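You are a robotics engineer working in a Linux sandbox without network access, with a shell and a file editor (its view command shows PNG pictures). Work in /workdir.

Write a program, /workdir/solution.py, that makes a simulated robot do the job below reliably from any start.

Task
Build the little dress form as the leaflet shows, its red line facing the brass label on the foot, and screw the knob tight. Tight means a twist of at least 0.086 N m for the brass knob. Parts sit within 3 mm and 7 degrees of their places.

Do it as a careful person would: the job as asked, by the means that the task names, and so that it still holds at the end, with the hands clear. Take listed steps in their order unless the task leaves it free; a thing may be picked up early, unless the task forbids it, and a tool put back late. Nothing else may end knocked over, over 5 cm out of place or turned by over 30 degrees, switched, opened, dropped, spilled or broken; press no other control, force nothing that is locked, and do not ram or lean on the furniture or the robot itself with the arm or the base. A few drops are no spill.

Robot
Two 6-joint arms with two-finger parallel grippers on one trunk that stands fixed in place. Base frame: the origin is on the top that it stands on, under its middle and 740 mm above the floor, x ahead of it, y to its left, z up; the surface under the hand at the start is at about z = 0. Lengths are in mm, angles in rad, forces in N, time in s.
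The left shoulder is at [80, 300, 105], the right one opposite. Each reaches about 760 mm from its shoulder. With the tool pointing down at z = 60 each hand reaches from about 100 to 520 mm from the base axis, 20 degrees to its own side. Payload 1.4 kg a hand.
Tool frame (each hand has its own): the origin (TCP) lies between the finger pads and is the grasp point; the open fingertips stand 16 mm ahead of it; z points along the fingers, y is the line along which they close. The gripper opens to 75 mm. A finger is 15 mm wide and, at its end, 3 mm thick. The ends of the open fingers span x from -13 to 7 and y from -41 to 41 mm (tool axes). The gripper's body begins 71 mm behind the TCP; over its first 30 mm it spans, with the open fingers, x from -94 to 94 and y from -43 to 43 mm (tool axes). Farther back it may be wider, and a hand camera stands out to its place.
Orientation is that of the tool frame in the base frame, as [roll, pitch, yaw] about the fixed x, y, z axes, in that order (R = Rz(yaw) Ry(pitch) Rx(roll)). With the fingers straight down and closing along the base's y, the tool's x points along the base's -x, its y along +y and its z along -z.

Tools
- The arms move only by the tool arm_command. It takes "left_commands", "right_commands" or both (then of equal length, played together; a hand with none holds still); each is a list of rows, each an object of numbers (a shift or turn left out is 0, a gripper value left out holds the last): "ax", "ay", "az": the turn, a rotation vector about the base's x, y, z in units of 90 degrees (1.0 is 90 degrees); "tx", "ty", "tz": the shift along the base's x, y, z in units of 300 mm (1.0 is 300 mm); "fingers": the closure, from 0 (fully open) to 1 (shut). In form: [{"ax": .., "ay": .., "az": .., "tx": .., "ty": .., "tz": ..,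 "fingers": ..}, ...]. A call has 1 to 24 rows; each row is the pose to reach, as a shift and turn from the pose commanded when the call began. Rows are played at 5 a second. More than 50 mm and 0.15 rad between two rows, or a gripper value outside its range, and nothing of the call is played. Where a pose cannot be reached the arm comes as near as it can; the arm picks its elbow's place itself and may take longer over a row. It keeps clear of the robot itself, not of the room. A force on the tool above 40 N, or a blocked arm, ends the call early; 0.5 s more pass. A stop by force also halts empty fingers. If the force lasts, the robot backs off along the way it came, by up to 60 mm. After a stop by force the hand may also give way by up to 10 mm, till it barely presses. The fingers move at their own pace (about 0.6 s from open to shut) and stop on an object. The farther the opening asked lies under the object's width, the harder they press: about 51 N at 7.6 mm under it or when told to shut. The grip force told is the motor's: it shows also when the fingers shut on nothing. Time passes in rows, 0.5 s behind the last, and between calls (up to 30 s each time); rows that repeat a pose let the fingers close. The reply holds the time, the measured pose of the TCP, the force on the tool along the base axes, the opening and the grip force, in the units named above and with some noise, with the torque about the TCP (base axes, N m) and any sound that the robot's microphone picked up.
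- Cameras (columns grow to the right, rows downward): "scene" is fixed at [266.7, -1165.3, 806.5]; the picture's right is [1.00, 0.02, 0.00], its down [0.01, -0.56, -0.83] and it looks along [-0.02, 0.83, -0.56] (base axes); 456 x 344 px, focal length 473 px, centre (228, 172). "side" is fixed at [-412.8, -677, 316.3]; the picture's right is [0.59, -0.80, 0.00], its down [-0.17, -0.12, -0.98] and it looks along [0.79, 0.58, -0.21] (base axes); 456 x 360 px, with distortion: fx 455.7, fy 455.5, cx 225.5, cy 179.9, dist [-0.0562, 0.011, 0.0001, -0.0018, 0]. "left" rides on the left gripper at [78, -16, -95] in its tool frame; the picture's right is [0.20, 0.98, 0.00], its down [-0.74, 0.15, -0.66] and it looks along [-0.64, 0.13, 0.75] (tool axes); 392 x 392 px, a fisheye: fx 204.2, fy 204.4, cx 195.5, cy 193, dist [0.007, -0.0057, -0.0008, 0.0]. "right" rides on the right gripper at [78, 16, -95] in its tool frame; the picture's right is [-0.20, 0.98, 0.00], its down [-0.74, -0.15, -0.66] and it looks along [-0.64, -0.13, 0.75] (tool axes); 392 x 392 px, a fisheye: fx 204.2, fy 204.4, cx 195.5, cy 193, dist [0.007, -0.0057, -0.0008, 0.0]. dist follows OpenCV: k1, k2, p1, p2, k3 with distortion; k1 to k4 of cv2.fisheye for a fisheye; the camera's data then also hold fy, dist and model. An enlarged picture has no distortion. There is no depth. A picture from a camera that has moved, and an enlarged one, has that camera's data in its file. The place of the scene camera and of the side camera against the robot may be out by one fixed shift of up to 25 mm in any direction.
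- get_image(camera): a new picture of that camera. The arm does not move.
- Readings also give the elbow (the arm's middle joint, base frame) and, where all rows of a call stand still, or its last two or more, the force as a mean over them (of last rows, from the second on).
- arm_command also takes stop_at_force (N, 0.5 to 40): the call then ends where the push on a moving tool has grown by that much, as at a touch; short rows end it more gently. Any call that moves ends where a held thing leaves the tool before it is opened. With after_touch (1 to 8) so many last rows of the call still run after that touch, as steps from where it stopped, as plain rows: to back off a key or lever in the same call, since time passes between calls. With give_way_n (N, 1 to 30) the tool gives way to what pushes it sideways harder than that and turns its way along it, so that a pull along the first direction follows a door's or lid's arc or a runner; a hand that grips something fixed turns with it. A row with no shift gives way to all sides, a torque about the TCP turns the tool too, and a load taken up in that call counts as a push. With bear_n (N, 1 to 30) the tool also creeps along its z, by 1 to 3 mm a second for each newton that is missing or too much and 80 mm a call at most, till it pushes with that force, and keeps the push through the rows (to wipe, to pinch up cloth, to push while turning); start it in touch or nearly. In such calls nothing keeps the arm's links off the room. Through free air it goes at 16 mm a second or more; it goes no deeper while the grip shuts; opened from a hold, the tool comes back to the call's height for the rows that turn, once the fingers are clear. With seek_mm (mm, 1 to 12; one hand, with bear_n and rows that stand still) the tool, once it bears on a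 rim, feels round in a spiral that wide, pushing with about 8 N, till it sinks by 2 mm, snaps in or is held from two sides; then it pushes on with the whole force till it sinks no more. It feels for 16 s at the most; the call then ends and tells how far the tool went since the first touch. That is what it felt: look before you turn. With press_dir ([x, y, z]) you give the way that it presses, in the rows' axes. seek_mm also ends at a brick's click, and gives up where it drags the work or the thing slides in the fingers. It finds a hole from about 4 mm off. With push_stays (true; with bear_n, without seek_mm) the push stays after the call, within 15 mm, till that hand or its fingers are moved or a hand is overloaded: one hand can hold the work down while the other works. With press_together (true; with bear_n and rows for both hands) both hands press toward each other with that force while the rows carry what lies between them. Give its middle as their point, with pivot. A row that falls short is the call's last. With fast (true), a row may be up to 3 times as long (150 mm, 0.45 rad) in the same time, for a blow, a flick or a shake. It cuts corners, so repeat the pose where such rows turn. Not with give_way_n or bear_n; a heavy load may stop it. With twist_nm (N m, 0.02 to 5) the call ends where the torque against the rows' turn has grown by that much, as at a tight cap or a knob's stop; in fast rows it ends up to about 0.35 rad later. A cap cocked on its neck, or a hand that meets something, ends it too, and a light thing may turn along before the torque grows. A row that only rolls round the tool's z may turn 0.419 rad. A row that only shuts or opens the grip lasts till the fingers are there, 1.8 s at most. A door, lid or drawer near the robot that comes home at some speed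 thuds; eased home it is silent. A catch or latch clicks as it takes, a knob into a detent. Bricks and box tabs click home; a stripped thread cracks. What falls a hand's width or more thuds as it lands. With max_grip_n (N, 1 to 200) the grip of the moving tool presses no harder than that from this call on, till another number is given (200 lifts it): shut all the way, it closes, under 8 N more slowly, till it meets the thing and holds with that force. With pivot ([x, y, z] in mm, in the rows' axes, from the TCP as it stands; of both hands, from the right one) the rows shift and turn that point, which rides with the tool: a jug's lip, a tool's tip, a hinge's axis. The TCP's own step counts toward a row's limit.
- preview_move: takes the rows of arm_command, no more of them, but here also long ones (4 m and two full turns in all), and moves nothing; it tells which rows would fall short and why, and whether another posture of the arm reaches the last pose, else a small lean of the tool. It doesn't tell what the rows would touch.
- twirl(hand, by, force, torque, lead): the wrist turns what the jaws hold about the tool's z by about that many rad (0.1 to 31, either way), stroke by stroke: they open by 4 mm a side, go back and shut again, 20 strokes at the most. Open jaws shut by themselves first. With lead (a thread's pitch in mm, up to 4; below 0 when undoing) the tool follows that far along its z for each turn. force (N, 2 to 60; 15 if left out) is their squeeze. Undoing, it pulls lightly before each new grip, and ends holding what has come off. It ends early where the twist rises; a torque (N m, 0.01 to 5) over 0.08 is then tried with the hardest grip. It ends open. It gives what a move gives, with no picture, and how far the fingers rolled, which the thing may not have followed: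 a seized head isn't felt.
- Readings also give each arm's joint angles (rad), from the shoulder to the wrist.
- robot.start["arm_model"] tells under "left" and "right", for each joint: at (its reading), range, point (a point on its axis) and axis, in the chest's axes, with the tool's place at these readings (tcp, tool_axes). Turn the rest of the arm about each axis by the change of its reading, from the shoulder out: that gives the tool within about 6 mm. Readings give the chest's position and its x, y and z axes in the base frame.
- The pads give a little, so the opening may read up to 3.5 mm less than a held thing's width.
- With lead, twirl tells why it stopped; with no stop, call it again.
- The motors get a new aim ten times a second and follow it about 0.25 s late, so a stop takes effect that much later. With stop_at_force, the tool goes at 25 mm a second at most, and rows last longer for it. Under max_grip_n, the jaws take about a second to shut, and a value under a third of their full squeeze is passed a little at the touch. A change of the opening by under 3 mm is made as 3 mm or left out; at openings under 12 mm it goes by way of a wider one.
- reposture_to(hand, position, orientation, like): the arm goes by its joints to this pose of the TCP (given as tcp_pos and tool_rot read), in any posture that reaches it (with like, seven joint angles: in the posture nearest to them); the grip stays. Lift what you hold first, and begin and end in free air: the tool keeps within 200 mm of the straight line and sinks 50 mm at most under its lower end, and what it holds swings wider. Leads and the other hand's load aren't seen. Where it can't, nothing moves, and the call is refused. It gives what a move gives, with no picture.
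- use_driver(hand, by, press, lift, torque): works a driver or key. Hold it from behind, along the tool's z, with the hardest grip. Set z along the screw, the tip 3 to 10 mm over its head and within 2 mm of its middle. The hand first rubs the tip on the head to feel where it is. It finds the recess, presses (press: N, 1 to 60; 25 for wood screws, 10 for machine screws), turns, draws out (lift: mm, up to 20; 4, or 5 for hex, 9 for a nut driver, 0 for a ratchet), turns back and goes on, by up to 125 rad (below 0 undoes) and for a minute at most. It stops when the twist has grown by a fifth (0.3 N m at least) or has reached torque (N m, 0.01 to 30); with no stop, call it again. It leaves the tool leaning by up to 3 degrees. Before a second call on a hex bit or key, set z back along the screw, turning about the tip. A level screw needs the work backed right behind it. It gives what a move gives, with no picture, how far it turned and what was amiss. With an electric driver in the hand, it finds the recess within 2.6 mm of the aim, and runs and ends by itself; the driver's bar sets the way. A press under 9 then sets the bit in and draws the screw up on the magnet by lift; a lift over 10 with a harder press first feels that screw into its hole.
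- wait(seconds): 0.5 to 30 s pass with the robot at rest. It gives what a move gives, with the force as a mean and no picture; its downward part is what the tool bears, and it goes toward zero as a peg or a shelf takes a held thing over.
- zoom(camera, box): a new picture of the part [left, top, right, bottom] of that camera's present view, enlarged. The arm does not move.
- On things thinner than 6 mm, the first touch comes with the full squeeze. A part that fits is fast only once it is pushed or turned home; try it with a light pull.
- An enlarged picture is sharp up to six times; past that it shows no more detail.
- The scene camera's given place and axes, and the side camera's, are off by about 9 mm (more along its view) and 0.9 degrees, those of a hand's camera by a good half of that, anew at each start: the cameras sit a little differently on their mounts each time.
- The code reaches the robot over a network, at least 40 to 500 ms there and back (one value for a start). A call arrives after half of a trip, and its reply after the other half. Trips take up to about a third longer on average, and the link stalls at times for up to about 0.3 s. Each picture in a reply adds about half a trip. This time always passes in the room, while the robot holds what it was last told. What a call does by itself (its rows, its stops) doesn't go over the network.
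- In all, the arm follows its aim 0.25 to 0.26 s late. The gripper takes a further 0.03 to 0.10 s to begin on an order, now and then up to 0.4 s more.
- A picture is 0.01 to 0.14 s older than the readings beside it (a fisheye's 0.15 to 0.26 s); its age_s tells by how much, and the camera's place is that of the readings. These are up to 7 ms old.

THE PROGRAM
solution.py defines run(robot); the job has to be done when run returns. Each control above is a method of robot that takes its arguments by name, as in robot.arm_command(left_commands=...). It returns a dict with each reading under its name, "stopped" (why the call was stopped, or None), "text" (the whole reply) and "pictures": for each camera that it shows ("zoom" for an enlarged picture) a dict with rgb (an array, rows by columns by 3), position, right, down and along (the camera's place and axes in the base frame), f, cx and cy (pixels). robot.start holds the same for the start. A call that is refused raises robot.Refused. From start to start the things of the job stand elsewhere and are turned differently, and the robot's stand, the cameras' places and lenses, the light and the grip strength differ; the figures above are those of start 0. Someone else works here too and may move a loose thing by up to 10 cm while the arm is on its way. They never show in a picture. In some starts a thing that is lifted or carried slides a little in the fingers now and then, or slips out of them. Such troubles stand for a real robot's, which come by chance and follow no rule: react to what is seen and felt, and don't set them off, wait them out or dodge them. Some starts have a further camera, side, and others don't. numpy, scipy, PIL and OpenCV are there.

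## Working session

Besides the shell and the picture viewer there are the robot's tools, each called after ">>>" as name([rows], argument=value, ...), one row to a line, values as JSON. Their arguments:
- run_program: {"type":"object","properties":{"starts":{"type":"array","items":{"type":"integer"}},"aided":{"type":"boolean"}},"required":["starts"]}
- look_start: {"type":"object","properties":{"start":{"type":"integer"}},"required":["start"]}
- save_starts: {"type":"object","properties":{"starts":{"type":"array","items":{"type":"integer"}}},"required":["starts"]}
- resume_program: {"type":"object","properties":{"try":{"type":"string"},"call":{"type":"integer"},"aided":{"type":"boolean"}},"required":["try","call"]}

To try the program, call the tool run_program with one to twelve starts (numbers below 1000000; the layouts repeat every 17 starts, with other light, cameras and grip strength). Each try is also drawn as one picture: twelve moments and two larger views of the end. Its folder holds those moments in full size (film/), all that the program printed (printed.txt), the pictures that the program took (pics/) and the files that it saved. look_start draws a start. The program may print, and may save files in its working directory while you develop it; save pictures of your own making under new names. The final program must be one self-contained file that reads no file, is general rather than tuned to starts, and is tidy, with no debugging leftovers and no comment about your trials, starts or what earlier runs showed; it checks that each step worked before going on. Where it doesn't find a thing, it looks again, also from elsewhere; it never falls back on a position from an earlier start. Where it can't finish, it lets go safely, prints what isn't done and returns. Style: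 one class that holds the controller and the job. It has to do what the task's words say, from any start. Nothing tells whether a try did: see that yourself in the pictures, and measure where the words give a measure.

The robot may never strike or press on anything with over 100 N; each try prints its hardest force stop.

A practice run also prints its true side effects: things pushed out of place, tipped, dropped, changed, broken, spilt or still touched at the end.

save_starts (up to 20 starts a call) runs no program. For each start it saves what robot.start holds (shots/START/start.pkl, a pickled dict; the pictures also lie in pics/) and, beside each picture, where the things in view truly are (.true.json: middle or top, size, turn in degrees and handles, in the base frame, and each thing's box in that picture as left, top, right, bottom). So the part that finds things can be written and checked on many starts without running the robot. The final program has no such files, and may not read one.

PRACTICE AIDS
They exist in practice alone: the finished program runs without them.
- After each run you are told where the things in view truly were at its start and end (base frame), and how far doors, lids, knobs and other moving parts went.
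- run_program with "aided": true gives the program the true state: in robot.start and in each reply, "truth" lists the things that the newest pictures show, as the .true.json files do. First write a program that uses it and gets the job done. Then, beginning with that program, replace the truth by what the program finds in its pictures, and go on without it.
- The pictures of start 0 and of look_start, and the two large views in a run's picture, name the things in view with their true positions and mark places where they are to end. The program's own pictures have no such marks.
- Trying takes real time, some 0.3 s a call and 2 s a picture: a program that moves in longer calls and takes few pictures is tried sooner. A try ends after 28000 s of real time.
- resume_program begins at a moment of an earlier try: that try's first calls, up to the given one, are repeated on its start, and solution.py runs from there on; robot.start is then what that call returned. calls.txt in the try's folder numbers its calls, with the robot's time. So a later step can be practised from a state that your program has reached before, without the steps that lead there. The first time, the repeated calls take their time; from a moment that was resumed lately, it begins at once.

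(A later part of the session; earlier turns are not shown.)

```bash
cd /workdir && cat src/d_core.py
```

```text
# ---------------------------------------------------------------- the controller and the job

class Unfinished(Exception):
    """The job cannot go on; the message tells why."""


def require(condition, trouble):
    if not condition:
        raise Unfinished(trouble)


class DressForm:
    """Holds the robot's controller and does the job with it."""

    def __init__(self, robot):
        self.robot = robot
        self.reading = robot.start
        self.shapes = part_shapes()
        self.finger, self.palm = hand_shapes()
        self.random = np.random.default_rng(0)
        self.poses = {}  # in the base frame, or in the tool's frame while held
        self.holder = {}  # the hand that holds a part
        self.rested = {}  # where each part lay before it was last picked up
        self.hints = {}  # where to seek a lost part first
        self.upset = set()  # the parts that may have fallen over
        self.unread = set()  # the sections whose front is not certain yet
        self.built = ['foot']  # the stack, from the bottom up
        self.cards = [(440, -900, 900)]  # (x of the front edge, lowest y, highest y) of what stands at the far side
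        self.wall = 600  # y of the wall on the left
        self.slots = {name: slice(54 + 6 * i, 60 + 6 * i) for i, name in enumerate(ORDER)}
        self.cov = np.zeros((54 + 6 * len(ORDER),) * 2)
        self.arms = {}
        for i, hand in enumerate(SIDES):
            angles = self.read_angles(hand) - JOINT_PLAY
            self.arms[hand] = Record(errors=ARM_MEAN.copy(), slot=slice(27 * i, 27 * i + 27), angles=angles,
                                     goal=angles, aim=angles, heading=np.ones(6), table=None,
                                     lag=np.outer([-1, 1], JOINT_LAG + JOINT_PLAY))
            self.cov[self.arms[hand].slot, self.arms[hand].slot] = np.diag(ARM_SPREAD ** 2)
            # The readings are zeroed in the home posture: there the fingertips are where they are read.
            tool, jacobian = self.tool(hand)
            miss = (tool_at(hand, angles) - tool)[:3, 3] @ tool[:3, :3]
            self.update(jacobian[:3], np.eye(3), miss)

    # ------------------------------------------------------------ the belief

    def tool(self, hand, camera=False):
        """Where a tool (or its camera) truly is, and how that depends on the filter's state."""
        arm = self.arms[hand]
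        nudges = ARM_SPREAD * 1e-3
        errors = arm.errors + np.vstack([0 * nudges, np.diag(nudges)])
        frames = true_tool(hand, arm.angles, errors)
        if camera:
            frames = frames @ true_mount(hand, errors)
        jacobian = np.zeros((6, len(self.cov)))
        jacobian[:, arm.slot] = step_of(inverse(frames[0]) @ frames[1:]).T / nudges
        return frames[0], jacobian

    def part(self, name):
        """Where a part is in the base frame, and how that depends on the filter's state."""
        own = np.eye(len(self.cov))[self.slots[name]]
        if name not in self.holder:
            return self.poses[name], own
        tool, jacobian = self.tool(self.holder[name])
        return tool @ self.poses[name], own + adjoint(inverse(self.poses[name])) @ jacobian

    def update(self, jacobian, information, pull):
        """A Kalman step for a measurement in information form."""
        cross = self.cov @ jacobian.T
        gain = cross @ inverse(np.eye(len(pull)) + information @ jacobian @ cross)
        change = gain @ pull
        self.cov -= gain @ information @ cross.T
        self.cov = (self.cov + self.cov.T) / 2
        for arm in self.arms.values():
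            arm.errors += change[arm.slot]
        for name in self.poses:
            self.poses[name] = self.poses[name] @ pose(change[self.slots[name]])

    def believe(self, name, frame, spread, jacobian=None):
        """Sets a part's pose anew; with a jacobian it shares the errors of what it was derived from."""
        slot = self.slots[name]
        jacobian = np.zeros((6, len(self.cov))) if jacobian is None else jacobian
        rows = jacobian @ self.cov
        self.cov[slot], self.cov[:, slot] = rows, rows.T
        self.cov[slot, slot] = rows @ jacobian.T + np.diag(np.square(spread))
        self.poses[name] = frame

    def doubt(self, name, spread):
        """Allows for a shift of a part, which takes along those that are built on it."""
        root = np.zeros((len(self.cov), 6))
        for moved in self.built[self.built.index(name):] if name in self.built else [name]:
            root[self.slots[moved]] = adjoint(inverse(self.poses[moved]) @ self.poses[name]) * spread
        self.cov += root @ root.T

    def angles_to(self, hand, tool):
        """The readings at which the tool truly has these poses."""
        errors = self.arms[hand].errors
        angles = angles_for(hand, inverse(stand_of(hand, errors)) @ tool @ inverse(pose(errors[WOBBLE])))
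        return angles - bent_by(errors, angles - bent_by(errors, angles))

    # ------------------------------------------------------------ moving

    def read_angles(self, hand):
        """An arm's six joint angles, refined by the finer reading of its tool's pose."""
        tool = at(*self.reading[hand + '_tcp_pos'])
        tool[:3, :3] = Rotation.from_euler('xyz', self.reading[hand + '_tool_rot']).as_matrix()
        joints = np.array(self.reading[hand + '_joint angles'])[[0, 1, 3, 4, 5, 6]]
        return joints + np.nan_to_num(angles_for(hand, tool) - joints).clip(-0.005, 0.005) / 2

    def gap(self, hand):
        return self.reading[hand + '_finger_gap']

    def take_reading(self, reply):
        """Takes in a reply; the farther an arm has moved, the less is known of its passing errors."""
        self.reading = reply
        for hand, arm in self.arms.items():
            angles = self.read_angles(hand) - JOINT_PLAY * arm.heading
            moved = np.abs(angles - arm.angles).max()
            arm.angles = angles
            if moved > 0:
                keep = 0.8 * np.exp(-moved / 0.3)
                index = np.arange(len(self.cov))[arm.slot][WOBBLE]
                arm.errors[WOBBLE] *= keep
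                self.cov[index] *= keep
                self.cov[:, index] *= keep
                self.cov[index, index] += (1 - keep ** 2) * ARM_SPREAD[WOBBLE] ** 2

    def send(self, hand, aims, fingers=None, **options):
        """Plays joint aims as rows, one each; returns whether they all were reached."""
        arm = self.arms[hand]
        for first in range(0, len(aims), 21):
            start, frames = tool_at(hand, arm.aim), tool_at(hand, np.array(aims[first:first + 21]))
            steps = np.c_[(frames - start)[:, :3, 3] / 300, step_of(frames @ inverse(start))[:, 3:] / (90 * DEG)]
            rows = [dict(zip(('tx', 'ty', 'tz', 'ax', 'ay', 'az'), step.tolist())) for step in steps]
            if fingers is not None:
                for row in rows:
                    row['fingers'] = float(fingers)
            self.take_reading(self.robot.arm_command(**{hand + '_commands': rows}, **options))
            arm.aim = aims[first + len(rows) - 1]
            if self.reading['stopped'] or any(words in self.reading['text'] for words in ('out of reach', 'leant on')):
                self.regain(hand)
                return False
        return True

    def regain(self, hand):
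        """Makes the arm's command known again, as it is lost when a call ends early."""
        arm = self.arms[hand]
        arm.aim = arm.goal = arm.angles.clip(JOINT_LOW + 0.01, JOINT_HIGH - 0.01)
        tool = tool_at(hand, arm.aim)
        try:
            self.take_reading(self.robot.reposture_to(
                hand=hand, position=tool[:3, 3].tolist(), like=np.insert(arm.aim, 2, 0).tolist(),
                orientation=Rotation.from_matrix(tool[:3, :3]).as_euler('xyz').tolist()))
        except self.robot.Refused:
            pass

    def follow(self, hand, path, pace=40.0, rest=1, learn=0.6, **options):
        """Moves through joint angles at `pace` mm a row, aiming ahead of each joint by its friction."""
        arm = self.arms[hand]
        begin, aims = arm.goal, [arm.aim]
        for goal in self.between(hand, [arm.goal, *path], pace)[1:]:
            arm.heading = np.where((arm.goal - goal) * arm.heading > 0.0015, -arm.heading, arm.heading)
            arm.goal = np.where((goal - arm.goal) * arm.heading > 0, goal, arm.goal)
            aim = arm.goal + np.where(arm.heading > 0, arm.lag[1], arm.lag[0])
            aims.append(aim.clip(JOINT_LOW + 0.005, JOINT_HIGH - 0.005))
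        aims = self.between(hand, aims, 47)[1:]
        if not self.send(hand, aims + aims[-1:] * rest, **options):
            return False
        if learn:
            miss = (arm.goal - arm.angles).clip(-0.012, 0.012)
            shared = min(0.6, np.abs(arm.goal - begin).max() / 0.4)
            arm.lag += learn * miss * np.where(np.outer([-1, 1], arm.heading) > 0, 1, shared)
            middle, width = arm.lag.mean(0), np.ptp(arm.lag, axis=0).clip(JOINT_LAG, 4 * JOINT_LAG)
            arm.lag = middle.clip(-0.03, 0.03) + np.outer([-0.5, 0.5], width)
            arm.goal = arm.goal - miss
        return True

    @staticmethod
    def between(hand, path, pace):
        """The path with enough joint angles put in for steps of at most `pace` mm."""
        dense = [path[0]]
        for a, b in zip(path, path[1:]):
            frames = tool_at(hand, np.linspace(a, b, 9))
            steps = step_of(inverse(frames[:-1]) @ frames[1:])
            length = 8 * np.linalg.norm(steps.reshape(-1, 2, 3) * [[1], [330]], axis=2).max()
            dense += list(np.linspace(a, b, int(length / pace) + 2)[1:])
        return dense

    def line_to(self, hand, tool):
        """Joint angles along the straight way from where the tool is meant to be to that pose."""
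        start = true_tool(hand, self.arms[hand].goal, self.arms[hand].errors)
        step = step_of(inverse(start) @ tool)
        count = int(max(np.linalg.norm(step[:3]) / 15, np.linalg.norm(step[3:]) / 0.08)) + 1
        return self.angles_to(hand, start @ pose(np.linspace(0 * step, step, count + 1)[1:]))

    def press(self, hand, direction, rows, force):
        """Lets the tool creep on, about 3 mm a row, till it pushes with that force; returns how far it went."""
        arm, start = self.arms[hand], self.tool(hand)[0]
        ends = tool_at(hand, self.angles_to(hand, at(*np.outer(direction, [0, 10])) @ start))[:, :3, 3]
        way = unit(ends[1] - ends[0])
        whole = self.send(hand, [arm.aim] * rows, bear_n=force, press_dir=way.tolist())
        went = (self.tool(hand)[0] - start)[:3, 3] @ direction
        if whole:
            arm.aim, arm.goal = angles_for(hand, at(*went * way) @ tool_at(hand, arm.aim)), arm.angles
        return went

    def set_jaws(self, hand, gap, force=200):
        """Opens or closes the jaws to a gap, with a limit to their force."""
        rows = 3 if force > 100 else 7 if force > 8 else 14
        return self.send(hand, [self.arms[hand].aim] * rows, np.clip(1 - gap / OPEN_GAP, 0, 1), max_grip_n=force)

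    # ------------------------------------------------------------ looking

    def picture(self, hand, points=None):
        """A picture from a hand's camera: all of its view, or enlarged around points in the base frame."""
        arm = self.arms[hand]
        if points is None:
            data = self.robot.get_image(camera=hand)['pictures'][hand]
        else:
            pixels = project(arm.lens, carry(inverse(self.tool(hand, True)[0]), points))
            low, high = pixels.min(0).clip(0, arm.lens.size), pixels.max(0).clip(0, arm.lens.size)
            half = np.clip((high - low).max() / 2 + 5, 33, 130)
            middle = ((low + high) / 2).clip(half, arm.lens.size - half)
            data = self.robot.zoom(camera=hand, box=[*(middle - half).tolist(), *(middle + half).tolist()])
            data = data['pictures']['zoom']
        return as_picture(data, arm.table)

    def blockers(self, hand, skip=None):
        """The solids that may hide things from a camera, each with its pose in the camera's frame."""
        back = inverse(self.tool(hand, True)[0])
        found = [(self.finger, back @ self.tool(h)[0] @ at(y=side * self.gap(h) / 2) @ np.diag([1, side, 1, 1]), 1.2)
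                 for h in SIDES for side in (1, -1)] + [(self.palm, back @ self.tool(h)[0], 1.2) for h in SIDES]
        skipped = [id(solid) for solid in self.shapes.get(skip, ())]
        for name in self.poses:
            frame = back @ self.part(name)[0]
            found += [(solid, frame, 0.3) for solid in self.shapes[name] if id(solid) not in skipped]
        return [(solid, inverse(frame), grow) for solid, frame, grow in found]

    @staticmethod
    def unblocked(points, blockers):
        """Which points in a camera's frame none of the solids hides."""
        free = points[:, 2] > 15
        for solid, back, grow in blockers:
            free &= ~hides(solid, back[:3, 3], carry(back, points), grow)
        return free

    def edges(self, name, frame, picture, blockers, count):
        """About `count` samples of a part's visible edges, for its pose in the camera's frame."""
        eye, solids = inverse(frame)[:3, 3], self.shapes[name]
        spacing = 9 * max(solid.radius for solid in solids) / np.linalg.norm(eye) / count
        for _ in range(2):
            found = []
            for solid in solids:
                samples = edge_samples(solid, eye, max(spacing, 1.5 / picture.focal[0]))
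                free = np.ones(len(samples['point']), bool)
                for other in solids:
                    if other is not solid:
                        free &= ~hides(other, eye, samples['point'])
                found.append({key: value[free] for key, value in samples.items()})
            found = {key: np.concatenate([f[key] for f in found]) for key in found[0]}
            seen = carry(frame, found['point'])
            free = shows(picture, project(picture, seen), 5)
            free[free] = self.unblocked(seen[free], blockers)
            if not 2 < free.sum() < count / 2:
                break
            spacing *= max(0.2, free.sum() / count)
        if free.sum() < 12:
            return None
        edges = Record(**{key: value[free] for key, value in found.items()}, share=free.mean())
        edges.pixel = project(picture, seen[free])
        slopes = np.stack([project(picture, seen[free] + 0.01 * axis) - edges.pixel for axis in frame[:3, :3].T], -1)
        normal = unit((slopes @ edges.along[..., None])[..., 0])[:, ::-1] * [1, -1]
        gradient = (normal[:, None] @ slopes)[:, 0] * 100
        sign = np.where((gradient * edges.outward).sum(1) < 0, -1, 1)[:, None]
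        edges.normal = normal * sign
        edges.jacobian = np.c_[gradient, np.cross(edges.point, gradient)] * sign
        return edges

    def search(self, name, frame, cov, picture, blockers, tries=600):
        """The likeliest change of a part's pose by its colours alone, with its score from 0 to 1."""
        edges = self.edges(name, frame, picture, blockers, 70)
        if edges is None:
            return np.zeros(6), 0.0
        size = np.ptp(edges.pixel, axis=0).max()
        values, vectors = np.linalg.eigh(cov)
        root = vectors * np.sqrt(values.clip(0))
        mean, scatter = np.zeros(6), 1.3 * np.eye(6)
        for width in (0.09, 0.05, 0.03):
            draws = mean + self.random.normal(size=(tries, 6)) @ scatter
            draws[0] = mean
            pixels = project(picture, carry(frame @ pose(draws @ root.T), edges.point)).swapaxes(0, 1)
            step = max(1.3, width * size) * edges.normal[:, None]
            inside, outside = sample(picture.colour, pixels - step), sample(picture.colour, pixels + step)
            beyond = np.where((edges.outer < 0)[:, None], 1 - likeness(outside, edges.inner),
                              likeness(outside, edges.outer))
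            scores = (likeness(inside, edges.inner) * (0.3 + 0.7 * beyond)).mean(0)
            best = np.argsort(0.002 * (draws ** 2).sum(1) - scores)[:max(8, tries // 30)]
            mean = draws[best[0]]
            scatter = np.linalg.cholesky(np.cov(draws[best].T) * 0.7 + 1e-6 * np.eye(6)).T
        return root @ mean, scores[best[0]]

    def match(self, name, frame, cov, picture, blockers, change):
        """Fits a part's edges to a picture, starting from a change of its pose."""
        scale = 1.0 if picture.lens is None else 0.6
        for reach, blur in ((9, 3.5), (5, 1.8), (4, 1.1)):
            edges = self.edges(name, frame @ pose(change), picture, blockers, 260)
            if edges is None:
                return None
            offsets, scores = find_edges(picture, edges, max(3, int(reach * scale)))
            blur, start, rows = max(0.8, blur * scale), change, np.arange(len(offsets))
            for _ in range(4):
                moved = edges.jacobian @ (change - start)
                weights = scores * np.exp(-0.5 * ((offsets - moved[:, None]) / blur) ** 2)
                best = weights.argmax(1)
                trust = weights[rows, best] / (weights.sum(1) + 0.08)
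                weighted = edges.jacobian.T * trust / (2 * blur ** 2)
                information = weighted @ edges.jacobian
                pull = weighted @ (offsets[rows, best] + edges.jacobian @ start)
                change = cov @ np.linalg.solve(np.eye(6) + information @ cov, pull)
        sight = unit(edges.point.mean(0) - inverse(frame)[:3, 3])
        size = np.linalg.norm(edges.pixel.std(0) / picture.focal)
        return Record(change=change, information=information, pull=pull, edges=edges, trust=trust,
                      quality=(trust > 0.4).mean(), share=edges.share, depth=np.r_[sight, 0, 0, 0] * SIZE_SPREAD / size)

    def in_view(self, name, hand):
        """A part's pose in a camera's frame, and how that depends on the filter's state."""
        (camera, of_camera), (part, of_part) = self.tool(hand, True), self.part(name)
        frame = inverse(camera) @ part
        return frame, of_part - adjoint(inverse(frame)) @ of_camera

    def leeway(self, name):
        """How far a part may have been shifted unnoticed."""
        if name in self.holder:
            return 4 * IN_JAWS
        return ON_STACK if name in self.built[1:] else on_table(self.poses[name], 4, 0.08)

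    def measure(self, name, hand, picture, least=0.55, fine=False, shape=None):
        """Measures a part in a picture: True if it is there, False if not, and None if it is hidden.

        A fine measurement does not reckon with an unnoticed shift, and `shape` may name a piece of the part.
        """
        frame, jacobian = self.in_view(name, hand)
        shape = shape or name
        cov, blockers = jacobian @ self.cov @ jacobian.T, self.blockers(hand, shape)
        edges = self.edges(shape, frame, picture, blockers, 70)
        if edges is None:
            return None
        unsure = np.sqrt(np.median(((edges.jacobian @ cov) * edges.jacobian).sum(1)))
        if shape == name and edges.share < (0.2 if unsure > 3 else 0.05):
            return None

        def best_fit(cov, searches):
            starts = [np.zeros(6)] + [self.search(shape, frame, cov, picture, blockers)[0] for _ in range(searches)]
            fits = [self.match(shape, frame, cov, picture, blockers, start) for start in starts]
            return max(filter(None, fits), key=lambda fit: fit.quality, default=Record(quality=0))

        fit = best_fit(cov, int(unsure > 1.2))
        if fit.quality < 0.85 and edges.share > 0.15 and not fine:
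            shifted = best_fit(cov + np.diag(self.leeway(name) ** 2), 2)
            if shifted.quality > max(fit.quality + 0.13, least + 0.15):
                self.doubt(name, self.leeway(name))
                fit = shifted
        if fit.quality < least:
            return False if edges.share > 0.25 else None
        self.absorb(fit, jacobian)
        return True

    def absorb(self, fit, jacobian):
        """Takes a fit into the filter, allowing for the errors of the shape models."""
        soften = inverse(np.eye(6) + fit.information @ (np.diag(SHAPE_SPREAD ** 2) + np.outer(fit.depth, fit.depth)))
        self.update(jacobian, soften @ fit.information, soften @ fit.pull)

    def look_at(self, hand, names, points=None, fine=False):
        """Measures parts in one enlarged picture, which shows these points or else the whole parts."""
        if points is None:
            points = np.vstack([self.corners(name) for name in names])
        picture = self.picture(hand, points)
        return [self.measure(name, hand, picture, fine=fine) for name in names]

    def corners(self, name, margin=4):
        """The corners of a box around a part, in the base frame."""
        points = np.vstack([solid.points for solid in self.shapes[name]])
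        box = np.meshgrid(*zip(points.min(0) - margin, points.max(0) + margin))
        return carry(self.part(name)[0], np.stack(box, -1).reshape(-1, 3))
```

```bash
cd /workdir && cat src/e_plan.py
```

```text
    # ------------------------------------------------------------ finding free ways

    @staticmethod
    def other(hand):
        return 'left' if hand == 'right' else 'right'

    def joint_room(self, hand, angles):
        """How far the joints are from their ends, and the elbow from being stretched.

        Where the arm truly reaches farther than it reads, it is stretched sooner and its readings go astray.
        """
        x, y, z = self.arms[hand].errors[STAND][:3]
        bearing, lean = -SIDES[hand] * angles[..., 0], angles[..., 1] + angles[..., 2] / 2 - 0.12
        farther = (x * np.cos(bearing) + y * np.sin(bearing)) * np.sin(lean) + z * np.cos(lean)
        bend = angles[..., 2] - 0.3 - np.sqrt(np.maximum(farther, 0) / 60)
        room = np.minimum(angles - JOINT_LOW, JOINT_HIGH - angles).min(-1)
        return np.nan_to_num(np.minimum(room, 0.3 * bend), nan=-9)

    def true_angles(self, hand, angles):
        """The angles that the joints truly have at these readings."""
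        true = angles_for(hand, true_tool(hand, angles, self.arms[hand].errors))
        return np.where(np.isnan(true), angles, true)

    def balls(self, hand, angles, gap=OPEN_GAP, loaded=True):
        """Where the balls of an arm, and of what it holds, truly are at these readings."""
        load = [np.c_[carry(self.poses[name], balls[:, :3]), balls[:, 3]] for name, holder in self.holder.items()
                if holder == hand and loaded for balls in map(filling, self.shapes[name])]
        return arm_balls(hand, self.true_angles(hand, angles), gap, load)

    def clearance(self, hand, angles, gap=OPEN_GAP, near=None, moved=None, partner=None):
        """How far an arm stays from everything, for (n, 6) readings.

        `near` lists parts that the fingers are about to work on: they may then come close to those and
        to the table.  `moved` is a part to leave out, and `partner` the other arm's posture.
        """
        other = self.other(hand)
        read, radii = arm_balls(hand, angles, gap)
        least = np.min([ball_gaps(read[:, 11:], radii[11:], BODY_BALLS[:, :3], BODY_BALLS[:, 3]),
                        ball_gaps(read[:, 16:], radii[16:], read[:, 2:6], radii[2:6]),
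                        200 * (0.45 - np.abs(self.true_angles(hand, angles) - angles).max(-1))], 0)
        middles, radii = self.balls(hand, angles, gap, near is None)
        middles, radii = middles[:, 4:], radii[4:]
        beside = self.balls(other, self.arms[other].angles if partner is None else partner)
        least = np.min([least, ball_gaps(middles, radii, *beside) - 8,
                        ball_gaps(middles, radii, BODY_BALLS[:, :3], BODY_BALLS[:, 3])], 0)
        allowed = np.zeros(len(radii))
        if near is not None:
            allowed[-2 * len(FINGER_BALLS):] = 12
        floor = 90 if self.missing() and self.tool(hand)[0][2, 3] > 140 else 0
        gaps = np.minimum(middles[..., 2] + allowed - floor, self.wall - middles[..., 1])
        for front, low, high in self.cards:
            ahead = np.maximum(0.94 * (front - middles[..., 0]) + 0.34 * middles[..., 2], middles[..., 2] - 275)
            aside = np.abs(middles[..., 1] - (low + high) / 2) - (high - low) / 2
            gaps = np.minimum(gaps, corner_distance(ahead, aside) + allowed)
        for name, frame in self.poses.items():
            if name == moved or name in self.holder:
                continue
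            close = ((middles - frame[:3, 3]) ** 2).sum(-1) < 170 ** 2
            local = carry(inverse(frame), middles[close])
            distance = np.min([distance_to(solid, local) for solid in self.shapes[name]], 0)
            if near is not None and name in near:
                distance += np.broadcast_to(allowed, close.shape)[close]
            elif near is None and name in self.built:
                distance -= 8  # the stack topples at a touch
            gaps[close] = np.minimum(gaps[close], distance)
        return np.minimum(least, (gaps - radii).min(-1))

    def route(self, hand, goal):
        """Joint angles that lead to the goal through free air, or None."""
        start, gap = self.arms[hand].goal, self.gap(hand)
        ends = self.clearance(hand, np.array([start, goal]), gap)

        def free(a, b):
            """Whether the straight ways from the postures a to b are free; near the ends they may be tight."""
            way = a[..., None, :] + np.linspace(0, 1, 22)[:, None] * (b - a)[..., None, :]
            needed = np.minimum(16, np.min([end - 1.5 + 25 * np.linalg.norm(way - angles, axis=-1)
                                            for end, angles in zip(ends, (start, goal))], 0))
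            return (self.clearance(hand, way.reshape(-1, 6), gap).reshape(needed.shape) > needed).all(-1)

        if free(start, goal):
            return [goal]
        for spread in (0.15, 0.3, 0.5, 0.8):
            share = self.random.choice([0, 0.2, 0.5, 0.8, 1], (90, 1))
            detours = spread * (self.random.normal(size=(90, 6)) - [0, 0.7, 0.5, 0, 0, 0])
            stops = start + share * (goal - start) + detours
            stops = stops[self.joint_room(hand, stops) > 0.03]
            stops = stops[self.clearance(hand, stops, gap) > 16]
            if not len(stops):
                continue
            first, last = stops[free(start, stops)], stops[free(stops, goal)]
            ways = sorted(([a, b, goal] for a in first for b in last),
                          key=lambda way: np.linalg.norm(np.diff([start] + way, axis=0), axis=1).sum())
            for way in ways[:25]:
                if free(way[0], way[1]):
                    return way
        return None

    def move(self, hand, goal, pace=40.0):
        """Moves through free air to these readings; false if there is no way or the arm did not arrive."""
        way = self.route(hand, goal) if self.joint_room(hand, goal) > 0.01 else None
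        if way is None or not self.follow(hand, way, pace, rest=2):
            return False
        arrived = np.linalg.norm((tool_at(hand, self.arms[hand].angles) - tool_at(hand, goal))[:3, 3]) < 25
        if not arrived:
            self.regain(hand)
        return arrived

    def rise(self, hand, tool):
        """Moves to a pose, raised over all that stands on the table if the arm reaches that high with ease."""
        goals = self.angles_to(hand, at(z=np.maximum(0, np.array([150, 115, 0]) - tool[2, 3])) @ tool)
        return any(self.move(hand, goal) for goal in goals[self.joint_room(hand, goals) > [0.03, 0.03, 0]])

    def travel(self, hand, goal):
        """Moves to these readings; a low tool goes up first if it has far to go."""
        tool = self.tool(hand)[0]
        if tool[2, 3] < 130 and np.linalg.norm((tool_at(hand, goal) - tool)[:2, 3]) > 70:
            self.rise(hand, tool)
        return self.move(hand, goal)

    def approach(self, hand, tool):
        """Travels to a pose from high above it, after a look whether anything has been moved."""
        if self.tool(hand)[0][2, 3] < 130:
            self.rise(hand, self.tool(hand)[0])
        return (self.rise(hand, tool) and self.review(hand, self.picture(hand))
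                and self.move(hand, self.angles_to(hand, tool), 22))

    def glide(self, hand, tool, pace=15.0, **options):
        """Moves the tool straight to a pose nearby."""
        way = self.line_to(hand, tool)
        return self.joint_room(hand, way).min() > 0.005 and self.follow(hand, way, pace, **options)

    def park(self, hand):
        """Takes an arm out of the way."""
        return np.abs(self.arms[hand].goal - PARKED).max() < 0.01 or self.travel(hand, PARKED)

    def settle(self, hand, tool, learn):
        """Comes down onto a pose with every joint arriving from one side, which makes friction repeatable."""
        goal, above = self.angles_to(hand, at(z=[0, 6]) @ tool)
        heading = np.where(np.abs(goal - above) > 0.001, np.sign(goal - above), self.arms[hand].heading)
        back = goal - heading * np.maximum(np.abs(goal - above), 0.009)
        return self.joint_room(hand, goal) > 0.005 and self.follow(hand, [back, back, goal], 6, learn=learn)

    def rate(self, hand, tools, lifts, gaps, curl=None, **options):
        """From 0 to 1: how well an arm can take these tool poses, each withdrawn by each of the lifts."""
        angles = self.angles_to(hand, withdrawn(tools[..., None, :, :], np.array(lifts), curl))
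        score = ((self.joint_room(hand, angles).min(-1) - 0.03) / 0.15).clip(0, 1)
        gaps = np.broadcast_to(gaps, score.shape)
        for gap in np.unique(gaps):
            for i in range(len(lifts)):
                able = np.argwhere((score > 0) & (gaps == gap))
                for first in range(0, len(able), 400):
                    some = tuple(able[first:first + 400].T)
                    free = self.clearance(hand, angles[some][:, i], gap, partner=PARKED, **options)
                    score[some] = np.minimum(score[some], ((free - 1) / 10).clip(0, 1))
        return score * (1 - 0.05 * np.nan_to_num(np.abs(angles[..., 0, 4:] - JOINT_ZERO[4:]).sum(-1)))

    def take_view(self, hand, points, slopes, distances, prefer):
        """Brings a hand's camera to where it has a free sight of all the points; false if there is no such place.

        It looks down and stands off within the limits `slopes` and `distances`.  `prefer` scores (n, 3) unit
        directions toward the camera.
        """
        arm, other = self.arms[hand], self.other(hand)
        limits = np.array([(-np.pi, np.pi), np.radians(slopes), distances, (-2, 2), (-0.6, 0.6), (0, 0.35)])
        bearing, slope, distance, roll, aside, raised = self.random.uniform(*limits.T, (20000, 6)).T
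        sights = at(*points.mean(0)) @ pointing(bearing, 90 * DEG - slope) @ at(z=-distance, yaw=roll)
        eyes = sights @ at(roll=aside, pitch=raised)
        tools = eyes @ at(*np.negative(CAMERA_MOUNT[hand][:3]))
        angles = self.angles_to(hand, tools)
        score = (prefer(-sights[:, :3, 2]) - distance / 500 - 0.15 * np.abs(aside) - 0.05 * np.abs(roll)
                 - 0.04 * np.abs(np.nan_to_num(angles) - arm.goal).max(1))
        able = np.flatnonzero(self.joint_room(hand, angles) > 0.06)
        shown = shows(arm.lens, project(arm.lens, carry(inverse(tools[able] @ pose(CAMERA_MOUNT[hand])), points)), 15)
        seen = carry(inverse(eyes[able]), points)
        able = able[(shown & (seen[..., 0] > -0.5 * seen[..., 2])).all(1)]  # the fingers hide what lies lower
        able = able[np.argsort(-score[able])]
        beside = self.balls(other, self.arms[other].angles, loaded=False)
        middles, radii = (part[:-2 * len(FINGER_BALLS)] for part in beside)
        for point in points:
            line = eyes[able, None, :3, 3] + np.linspace(0, 0.85, 12)[:, None] * (point - eyes[able, None, :3, 3])
            able = able[ball_gaps(line, np.linspace(0, 10, 12), middles, radii) > 0]
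        for first in range(0, len(able), 150):
            some = able[first:first + 150]
            free = self.clearance(hand, angles[some]) > 22
            if free.any() and self.travel(hand, angles[some[free.argmax()]]):
                return True
        return False

    # ------------------------------------------------------------ choosing grasps

    @staticmethod
    def grasps(name):
        """The ways to grip a part: the tool's poses in its frame, the widths, and how good they are for placing it."""
        z, y, width = GRIP[name]
        tilts = np.arange(-177, 181, 3 if name in ROUND else 6)
        heights = np.interp(np.abs(tilts), [70, 110], [z, z if name == 'knob' else HEIGHT[name] - z])
        yaws = [0] if name in ROUND else [0, 180]
        holds = [(z, y, width, yaw, tilt, 1) for yaw in yaws for z, tilt in zip(heights, tilts)]
        if name == 'shoulder':
            holds += [(55, 0, 5.5, yaw, tilt, 0.55) for yaw in range(0, 360, 30) for tilt in range(-45, 112, 6)]
        elif name in KEYED:
            holds += [(HEIGHT[name] + 11.5, 0, 21.9 if yaw % 180 else 11.9, yaw, tilt, 0.7)
                      for yaw in range(0, 360, 90) for tilt in range(-51, 88, 6)]
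        z, y, widths, yaw, tilt, worth = np.array(holds, float).T
        worth *= np.select([tilt < -45, tilt > 85], [0.55, 0.7], 1)
        worth *= 1 - 0.002 * np.abs(tilt - (70 if name == 'knob' else 33))
        tools = at(y=y, z=z) @ pointing(yaw * DEG, tilt * DEG)
        back = (tilt > -55) & (tilt < -25)  # with the very tips, for a part that is hard to reach
        short = np.where(z > HEIGHT[name], 10 * (widths > 6), 0).clip(5)
        tips = (at(short * np.cos(yaw * DEG), short * np.sin(yaw * DEG)) @ tools)[back]
        tools, widths, worth = np.vstack([tools, tips]), np.r_[widths, widths[back]], np.r_[worth, worth[back] / 4]
        if name in KEYED:  # by top and underside, beside the tenon: for one that lies on its side
            choices = np.meshgrid([-20, 20], [-8, 8], np.arange(0, 121, 15) * DEG, [-1, 1])
            x, y, turn, roll = np.reshape(choices, (4, -1))
            yaw = np.arctan2(-y * np.sin(turn), -x * 0.4 * np.cos(turn))
            flat = at(x, y, HEIGHT[name] / 2) @ pointing(yaw, 90 * DEG) @ at(yaw=roll * 90 * DEG)
            tools, widths, worth = np.vstack([tools, flat]), np.r_[widths, 0 * x + HEIGHT[name]], np.r_[worth, 0 * x]
        return Record(tools=tools @ at(z=-9), widths=widths, worth=worth)

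    @staticmethod
    def spins(name, frame):
        """The turns about its own axis that leave a part the same, and the jaws level."""
        if name not in ROUND:
            return np.array([0, np.pi] if name == 'plate' else [0])
        if abs(frame[2, 2]) < 0.8:
            return np.arctan2(frame[2, 1], frame[2, 0]) + np.array([0, np.pi])
        return np.arange(0, 360, 15) * DEG

    def seat(self, name):
        """Where a part belongs, with the height of its peg's tip above that."""
        peg = PEG[name]
        height = sum(HEIGHT[n] for n in ORDER[ORDER.index(peg):ORDER.index(name)])
        return self.poses[peg] @ at(z=height), PEG_TIP[peg] - height

    def rate_grasps(self, hand, name, frames, tools, widths, on_stack=False):
        """For each of (n, 4, 4) places of a part and each grasp: the score and the best spin."""
        spins = self.spins(name, frames[0])
        lifts = [0, self.seat(name)[1] + ARRIVAL[-1]] if on_stack else [0, HOVER / 2, HOVER]
        curl = None if on_stack else curl_for(name, frames[0])
        score = self.rate(hand, frames[:, None, None] @ at(yaw=spins)[:, None] @ tools, lifts, opening(widths),
                          curl, near=self.built[-2:] + [PEG[name]], moved=name)
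        return score.max(1), spins[score.argmax(1)]

    def rate_placing(self, hand, name):
        """The score of each grasp for setting a part on the stack; none is of use before its turn."""
        grasps = self.grasps(name)
        if name != ORDER[len(self.built)]:
            return 0 * grasps.worth
        return self.rate_grasps(hand, name, self.seat(name)[0][None], grasps.tools, grasps.widths, True)[0][0]

    def room_at(self, name, spots):
        """How far spots are from the other parts on the table."""
        return np.min([distance_to(self.shapes[n][0], carry(inverse(frame), np.atleast_2d(spots)))
                       for n, frame in self.poses.items() if n != name and n not in self.holder], 0)

    def free_places(self, name, lying=False):
        """Poses in which a part may be set down on the table, the roomiest first."""
        spots = np.stack(np.meshgrid(np.arange(210, 451, 30), np.arange(-450, 451, 30), 15), -1).reshape(-1, 3)
        room = np.minimum(self.room_at(name, spots), 90 - np.hypot(spots[:, 0] - 330, spots[:, 1] / 3) / 10)
        chosen = []
        for i in np.argsort(-room):
            if room[i] > 58 and len(chosen) < 8 and all(np.linalg.norm(spots[i] - spot) > 85 for spot in chosen):
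                chosen.append(spots[i])
        rests = resting_poses(name, self.shapes[name], TIPS[name][0] * lying)
        return np.array([at(*spot[:2]) @ rest for spot in chosen for rest in rests]).reshape(-1, 4, 4)

    def plan(self, name):
        """The best next carry of a part: to the stack, to a place from where that is possible, or to the other hand.

        A part whose turn has not come can only go to a free place.
        """
        grasps, frame, due = self.grasps(name), self.poses[name], name == ORDER[len(self.built)]
        take, give, plans = {}, {hand: self.rate_placing(hand, name) for hand in SIDES}, []

        def propose(way, score, hand, k, place=np.eye(4)):
            spin = at(yaw=take[hand][1][0, k])
            plans.append(Record(name=name, way=way, score=score, hand=hand, grip=spin @ grasps.tools[k],
                                width=grasps.widths[k], place=place @ inverse(spin)))

        for hand in SIDES:
            take[hand] = self.rate_grasps(hand, name, frame[None], grasps.tools, grasps.widths)
            score = np.minimum(take[hand][0][0], give[hand]) * grasps.worth
            propose('stack', score.max(), hand, score.argmax())
            score = take[hand][0][0] * np.where(np.isin(grasps.widths, [GRIP[name][2], HEIGHT[name]]), 1, 0.3)
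            propose('hand', due * (0.03 + 0.07 * give[self.other(hand)].max()) * score.max(), hand, score.argmax())
        places = self.free_places(name, name == 'knob' and tilt_of(frame) > 0.5)
        direct = max(plan.score for plan in plans if plan.way == 'stack')
        if direct < 0.5 and len(places):
            def through(hand, ends):
                """The score of each place with the best grasp that also suits the other end of the way."""
                ks = np.flatnonzero(ends > 0)
                ks = ks[np.argsort(-ends[ks] * grasps.worth[ks])][:40]
                if not len(ks):
                    return np.zeros((3, len(places)))
                score, turns = self.rate_grasps(hand, name, places, grasps.tools[ks], grasps.widths[ks])
                score = np.minimum(score, ends[ks]) * grasps.worth[ks]
                best = score.argmax(1)
                return score.max(1), ks[best], turns[range(len(places)), best]

            onward = np.max([through(hand, give[hand])[0] for hand in SIDES], 0) if due else 1
            for hand in SIDES:
                first, ks, turns = through(hand, take[hand][0][0])
                score = 0.75 * np.minimum(first, onward) ** 0.8 * np.maximum(first, onward) ** 0.2
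                score *= onward > 1.3 * direct
                i = score.argmax()
                propose('table', score[i], hand, int(ks[i]), places[i] @ at(yaw=turns[i]))
        best = max(plans, key=lambda plan: plan.score)
        return best if best.score > 0 else None

    def second_grasps(self, name):
        """The grasps of a held part that leave room between the hands.

        Those that suit the stack are worth most, and next those with which it can be set down upright.
        """
        giver, grasps = self.holder[name], self.grasps(name)
        spins = self.spins(name, np.eye(4))
        grips = (at(yaw=spins)[:, None] @ grasps.tools).reshape(-1, 4, 4)
        widths, room = np.tile(grasps.widths, len(spins)), np.full(len(grips), 9.0)
        for width in np.unique(widths):
            some, held = widths == width, self.gap(giver)
            for gaps, back in (((opening(width), held), 20), ((opening(width), held), 0), ((width, opening(held)), 0),
                               ((width, held), 0)):
                taking, giving = map(hand_balls, (self.other(giver), giver), gaps)
                radii = [balls[:, 3] + 8 * (balls[:, 3] > 11) for balls in (taking, giving)]
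                middles = carry(self.poses[name] @ grips[some] @ at(z=-back), taking[:, :3])
                room[some] = np.minimum(room[some], ball_gaps(middles, radii[0], giving[:, :3], radii[1]))
        onward = np.tile(self.rate_placing(self.other(giver), name) * grasps.worth, len(spins))
        worth = room * np.maximum(4 * onward, np.where(tilt_of(grips) > 140 * DEG, 1, 0.1))
        return grips[room > 2], widths[room > 2], worth[room > 2], onward[room > 2] > 0.1

    def meeting(self, name):
        """Where and how the free hand can best take a held part in the air, or None."""
        giver, (grips, widths, worth, onward) = self.holder[name], self.second_grasps(name)
        taker = self.other(giver)
        limits = np.array([(230, 420), (-200, 200), (150, 340), (-2.2, 0.6), (0.2, 2.2), (-np.pi, np.pi)])
        x, y, z, yaw, tilt, roll = self.random.uniform(*limits.T, (6000, 6)).T
        offers = at(x, y, z) @ pointing(yaw * SIDES[giver], tilt) @ at(yaw=roll)
        offers = offers[np.hypot(*(offers[:, :2, 3] - self.poses['foot'][:2, 3]).T) > 130]
        offers = offers[self.rate(giver, offers, [-15, 0, 35], OPEN_GAP, curl=0) > 0.6][:400]
        ks = np.argsort(-worth * self.random.uniform(size=len(worth)))[:100]
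        tools = (offers @ self.poses[name])[:, None] @ grips[ks]
        scores = self.rate(taker, tools, [0, 70], OPEN_GAP, curl=0).clip(max=0.7) * worth[ks]
        scores *= 600 - offers[:, 2:3, 3]  # the lower, the shorter a fall
        for i, j in np.argwhere(scores > 0)[np.argsort(-scores[scores > 0])]:
            offer = self.angles_to(giver, offers[i])
            links = [part[:11] for part in self.balls(giver, offer)]
            if ball_gaps(*self.balls(taker, self.angles_to(taker, tools[i, j])), *links) > 20:
                return Record(offer=offer, grip=grips[ks[j]], width=widths[ks[j]], onward=onward[ks[j]])
        return None
```

```bash
cd /workdir && cat src/g_handle.py
```

```text
    # ------------------------------------------------------------ handling parts

    def hold(self, name, hand):
        """Notes that a part now rides with a tool."""
        (tool, of_tool), (part, of_part) = self.tool(hand), self.part(name)
        frame = inverse(tool) @ part
        self.believe(name, frame, IN_JAWS, of_part - adjoint(inverse(frame)) @ of_tool)
        self.holder[name], self.rested[name] = hand, part
        self.upset.add(name)

    def let_go(self, name):
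        """Opens the jaws from a part, which stays where it is."""
        frame, jacobian = self.part(name)
        self.believe(name, frame, np.zeros(6), jacobian)
        hand = self.holder.pop(name)
        self.set_jaws(hand, opening(self.gap(hand)))

    def lose(self, name):
        """Forgets where a part is, but for a hint where to look first."""
        self.hints[name] = self.part(name)[0][:3, 3]
        if name in self.holder:
            self.set_jaws(self.holder.pop(name), OPEN_GAP)
        for lost in self.built if name == 'foot' else [name]:
            del self.poses[lost]

    def lift(self, hand, height):
        """Raises a tool by that height, or as far as it goes."""
        return any(self.glide(hand, at(z=share * height) @ self.tool(hand)[0], 5, learn=0) for share in (1, 0.6, 0.3))

    def back_off(self, hand):
        """Draws a tool back along its fingers, and up if the arm reaches that high."""
        tool = self.tool(hand)[0]
        return any(self.glide(hand, at(z=lift) @ tool @ at(z=-35), learn=0) for lift in (30, 12, 0))

    def reach_for(self, hand, tool):
        """Travels to where back_off() would take a tool from that pose."""
        return any(self.travel(hand, self.angles_to(hand, at(z=lift) @ tool @ at(z=-35))) for lift in (30, 12, 0))

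    def still_held(self, name):
        """Measures how a part sits in the jaws now; it is given up as lost if they are empty."""
        hand = self.holder[name]
        if self.gap(hand) < 2 or self.reading[hand + '_finger_force'] < 0.5:
            self.lose(name)
            return False
        for scale in (0.6, 5):
            self.doubt(name, scale * IN_JAWS)
            if self.look_at(hand, [name], self.corners(name, 3 * scale + 6))[0]:
                break
        return True

    def bring(self, name, frame):
        """Carries a held part to a pose in free air, going on if it has only slid in the jaws."""
        hand = self.holder[name]
        for _ in range(3):
            around = {n: f[:2, 3] for n, f in self.poses.items() if n != name}
            arrived = self.approach(hand, frame @ inverse(self.poses[name]))
            if not self.still_held(name) or any(n not in self.poses or np.hypot(*(self.poses[n][:2, 3] - xy)) > 15
                                                for n, xy in around.items()):
                return False
            if arrived:
                return True
        return False

    def confirm(self, hand, name):
        """Measures a loose part closely; it is given up as lost if it is not near where it was."""
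        for shift in (0.5, 5):
            self.doubt(name, on_table(self.poses[name], shift, shift / 50))
            if self.look_at(hand, [name], self.corners(name, 5 + shift))[0]:
                return True
        self.lose(name)
        return False

    def close_on(self, hand, name, width):
        """Grips a part; if it is not felt between the jaws, they open again."""
        if name == 'ring':
            felt = self.close_on_felt(hand)
        else:
            self.set_jaws(hand, 0, 30)
            felt = -9 < self.gap(hand) - width < 3
        if felt:
            self.hold(name, hand)
        else:
            self.set_jaws(hand, opening(width))
            self.doubt(name, IN_JAWS if name in self.holder else on_table(self.poses[name], 3, 0.1))
        return felt

    def close_on_felt(self, hand):
        """Seeks the opening at which the ring is held, but not squashed so that its bore would bind."""
        gap = FELT_GAP
        for _ in range(12):
            self.set_jaws(hand, gap, 30)
            excess = self.reading[hand + '_finger_force'] - 1.55
            if abs(excess) < 0.6:
                return True
            gap += np.clip(excess / 4, -0.4, 0.4)
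            self.set_jaws(hand, FELT_GAP + 10)
        return False

    def pick(self, name, plan):
        """Takes a part from the table as planned; true if it is held afterwards."""
        hand, curl = plan.hand, curl_for(name, self.poses[name])

        def grip(height):
            return withdrawn(self.poses[name] @ plan.grip, height, curl)

        self.park(self.other(hand))
        self.set_jaws(hand, opening(plan.width))
        if not (self.approach(hand, grip(HOVER)) and self.confirm(hand, name)):
            return False
        if not (self.glide(hand, grip(HOVER - 10)) and self.glide(hand, grip(7), rest=2) and self.confirm(hand, name)
                and self.glide(hand, grip(0), 4) and self.close_on(hand, name, plan.width)):
            self.back_off(hand)
            return False
        self.glide(hand, withdrawn(self.tool(hand)[0], HOVER, curl or None))
        return self.still_held(name)

    def set_down(self, name, place):
        """Carries a held part to a place on the table, and lets go once it touches."""
        hand = self.holder[name]
        if not (self.bring(name, at(z=HOVER) @ place)
                and self.glide(hand, at(z=8) @ place @ inverse(self.poses[name]), 10)):
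            return
        for _ in range(4):
            if self.press(hand, DOWN, 4, 2) < 8:
                break
        self.let_go(name)
        self.believe(name, place, on_table(place, 2, 0.04))
        self.back_off(hand)
        self.regain(hand)

    def put_aside(self, name):
        """Sets a held part down where it came from, or in a free place; failing that, the other hand takes it."""
        hand, home = self.holder[name], self.rested[name]
        self.park(self.other(hand))
        lowest = carry(home, np.vstack([solid.points for solid in self.shapes[name]]))[:, 2].min()
        places = [home[None]] if lowest < 8 and self.room_at(name, home[:3, 3]) > 30 else []
        places = np.concatenate(places + [self.free_places(name, lying) for lying in {False, name == 'knob'}])
        places = (places[:, None] @ at(yaw=np.arange(0, 360 if name in ROUND else 1, 15) * DEG)).reshape(-1, 4, 4)
        scores = self.rate(hand, places @ inverse(self.poses[name]), [0, HOVER], opening(self.gap(hand)), near=[])
        if scores.any():
            self.set_down(name, places[np.argmax(np.minimum(scores, 0.4))])
        else:
            self.hand_over(name)

    def hand_over(self, name):
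        """Passes a held part to the other hand, for a grip that it cannot be given on the table."""
        giver, plan = self.holder[name], self.meeting(name)
        taker = self.other(giver)
        if not plan:
            return

        def grip(back):
            return self.part(name)[0] @ plan.grip @ at(z=-back)

        def in_sight():
            return self.still_held(name) and self.look_at(taker, [name], self.corners(name, 10))[0]

        self.park(taker)
        self.set_jaws(taker, opening(plan.width))
        if not (self.travel(giver, plan.offer) and self.still_held(name)
                and self.travel(taker, self.angles_to(taker, grip(70)))):
            return
        stages = (32, 12), (12, 6), (0, 4)
        taken = (all(in_sight() and self.glide(taker, grip(back), pace, rest=2) for back, pace in stages)
                 and self.close_on(taker, name, plan.width))
        free = giver if taken else taker
        if taken:
            self.set_jaws(giver, opening(self.gap(giver)))
        self.glide(free, self.tool(free)[0] @ at(z=-35), 8, learn=0)
        self.park(free)
        if name in self.holder and self.still_held(name) and taken and plan.onward:
            self.put_on(name)

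    # ------------------------------------------------------------ building

    def watch_from_aside(self, hand, target, whim):
        """Brings the other camera to see a point at right angles to this hand's; returns the hands that see it."""
        across = unit(np.cross(self.tool(hand, True)[0][:3, 3] - target, [0, 0, 1]))

        def prefer(toward):
            return 1.5 * np.abs(toward @ across) + toward[:, 2].clip(max=0.1) + toward @ whim

        points = target + np.array([[0, 0, -25], [0, 0, 20]])
        found = self.take_view(self.other(hand), points, (-25, 60), (125, 420), prefer)
        return [hand, self.other(hand)] if found else [hand]

    def watch(self, name, hands):
        """Measures a held part against the one whose peg takes it; true if a camera saw both."""
        peg = PEG[name]
        tip = self.poses[peg] @ at(z=PEG_TIP[peg])
        around = carry(tip, np.array([[0, 0, -50.0]])) if peg in ('foot', 'shoulder') else self.corners(peg)
        pictures = {hand: self.picture(hand, np.vstack([self.corners(name), around])) for hand in hands}
        seen = []
        for fine in (False, True):
            self.doubt(name, 0.05 * IN_JAWS)
            shape = 'stud' if fine and peg == 'shoulder' else peg
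            self.doubt(peg, ON_STACK * {'foot': 0.01, 'stud': 0.2}.get(shape, 0.05))
            seen += [[self.measure(name, hand, picture, fine=fine),
                      self.measure(peg, hand, picture, fine=fine, shape=shape)] for hand, picture in pictures.items()]
        return any(map(all, seen))

    def watch_anew(self, name, hands):
        """Looks again with less trust; if that fails too, the topmost section is no longer taken to be in place."""
        self.doubt(PEG[name], ON_STACK)
        seen = self.still_held(name) and self.watch(name, hands)
        if not seen and name in self.holder and PEG[name] == self.built[-1] != 'foot':
            self.lose(self.built.pop())
        return seen

    def align(self, name, turn, hands):
        """Steers a held part until it hangs just over its peg; every approach scatters, so it may take many."""
        def goal(height):
            seat, tip = self.seat(name)
            return seat @ at(z=tip + height, yaw=turn)

        def misplaced(height):
            miss = step_of(inverse(goal(height)) @ self.part(name)[0])
            off = np.hypot(*miss[:2]) + 4 * np.hypot(*miss[3:5]) + (name not in ROUND) * 8 * abs(miss[5])
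            return max(off, abs(miss[2]) / 4)

        for attempt in range(40):
            allowed = 0.5 + 0.015 * attempt
            pressed = attempt and misplaced(7.5) < allowed + 0.2
            if pressed:
                self.press(hands[0], unit((goal(1) - self.part(name)[0])[:3, 3]), 2, 2)
            if attempt % 8 == 0 or misplaced(2.5) < allowed:
                if not (self.watch(name, hands) or self.watch_anew(name, hands)):
                    return False
                if attempt and misplaced(2.5) < allowed + 0.1:
                    return True
            if pressed:
                self.lift(hands[0], 9)
                self.regain(hands[0])
            if not self.settle(hands[0], goal(7.5) @ inverse(self.poses[name]), max(0.3, 1 / (attempt + 1))):
                return False
        return False

    def lower(self, name, turn, hands):
        """Slides an aligned part down its peg, twisting it a little if it catches; false if it does not go on."""
        hand, tip = hands[0], self.seat(name)[1]

        def height():
            return self.misplacement(name)[2]

        def aside():
            return np.hypot(*self.misplacement(name)[:2])

        def onward(rows, force):
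            way = self.seat(name)[0] @ at(z=height() - 25) - self.part(name)[0]
            return self.press(hand, unit(way[:3, 3]), rows, force)

        onward(3, 2)
        for twist in [0] if name in ROUND else [0, 2.5, -2.5, 4, -4]:
            if height() > tip - ENTERED and aside() < 2.5:
                goal = self.seat(name)[0] @ at(z=tip - 4.5, yaw=turn + twist * DEG)
                self.glide(hand, goal @ inverse(self.poses[name]), 3, learn=0)
                if tip - ENTERED < height() < tip - 2.3:
                    onward(2, 2)
        if height() > tip - ENTERED or aside() > 3.5:
            self.doubt(name, IN_JAWS)
            self.doubt(PEG[name], ON_STACK * (PEG[name] != 'foot'))
            seen = self.watch(name, hands)
            threaded = name == 'knob' and height() < tip - 2.5 and aside() < 2  # lifting it would lift the shoulder
            if not (threaded or seen and height() < tip - 3 and aside() < 1.5):
                return False
        while height() > 1 and aside() < 4.5 and onward(int(np.clip(height() / 3.2 + 1, 2, 6)), 3) > 1:
            pass
        return aside() < 4.5 or height() < tip - 7

    def misplacement(self, name):
        """A part's shift and turn against its place on the stack."""
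        return step_of(inverse(self.seat(name)[0]) @ self.part(name)[0])

    def expect_seated(self, name, spread=(0.5, 0.5, 2.5, 0.03, 0.03, 0.03), height=0.0):
        """Supposes that a part lies in its place on the stack, give or take the spread."""
        seat, (peg, of_peg) = self.seat(name)[0] @ at(z=height), self.part(PEG[name])
        self.believe(name, seat, spread, adjoint(inverse(seat) @ peg) @ of_peg)

    def seek_on_stack(self, name, hands):
        """Measures a part that may lie on the stack; it counts as missing if it is not seen there."""
        self.expect_seated(name)
        for spread in (0, 1):
            self.doubt(name, spread * np.array([3, 3, 12, 0.12, 0.12, 0.1]))
            pictures = {hand: self.picture(hand, self.corners(name, 12 + 20 * spread)) for hand in hands}
            for hand, picture in pictures.items():
                self.measure(PEG[name], hand, picture)
            seen = [self.measure(name, hand, picture, 0.65 + 0.1 * spread) for hand, picture in pictures.items()]
            if any(seen) and self.misplacement(name)[2] > -3:
                return
        del self.poses[name]

    def seated(self, name):
        """Whether a part lies properly on the one below it; the knob at first rests on the end of its thread."""
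        miss, highest = self.misplacement(name), 7.5 if name == 'knob' else 1.5
        return np.hypot(*miss[:2]) < 2 and -1.5 < miss[2] < highest and np.hypot(*miss[3:5]) < 0.05

    def put_on(self, name):
        """Carries a held part to the stack and sets it on its peg."""
        hand = self.holder[name]
        seat, tip = self.seat(name)
        turns = self.spins(name, seat)
        tools = seat @ at(yaw=turns) @ inverse(self.poses[name])
        scores = self.rate(hand, tools, [0, tip + ARRIVAL[-1]], opening(self.gap(hand)),
                           near=self.built[-2:] + [PEG[name]])
        turn = turns[scores.argmax()]
        stops = seat @ at(z=tip + ARRIVAL, yaw=turn)
        room = self.joint_room(hand, self.angles_to(hand, stops @ inverse(self.poses[name])))
        if not self.bring(name, stops[np.argmax(room.clip(max=0.05))]):
            return
        whim = np.zeros(3)
        for twist in np.radians([0, 0, 5, -5, 0, 5, -5]):
            if twist == 0:
                hands = self.watch_from_aside(hand, (seat @ at(z=tip))[:3, 3], whim)
                whim = np.r_[0.5 * self.random.normal(size=2), name in KEYED]  # turns show better from above
            if not self.align(name, turn + twist, hands):
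                break
            if self.lower(name, turn + twist, hands):
                self.hints[name] = seat[:3, 3]
                self.let_go(name)
                self.back_off(hand)
                self.regain(hand)
                return self.seek_on_stack(name, hands)
            self.lift(hand, 12)
            self.regain(hand)
            self.doubt(name, IN_JAWS * [0.5, 0.5, 0.5, 0.5, 0.5, 2])
            self.doubt(PEG[name], ON_STACK * (PEG[name] != 'foot'))
        self.lift(hand, 25)
```

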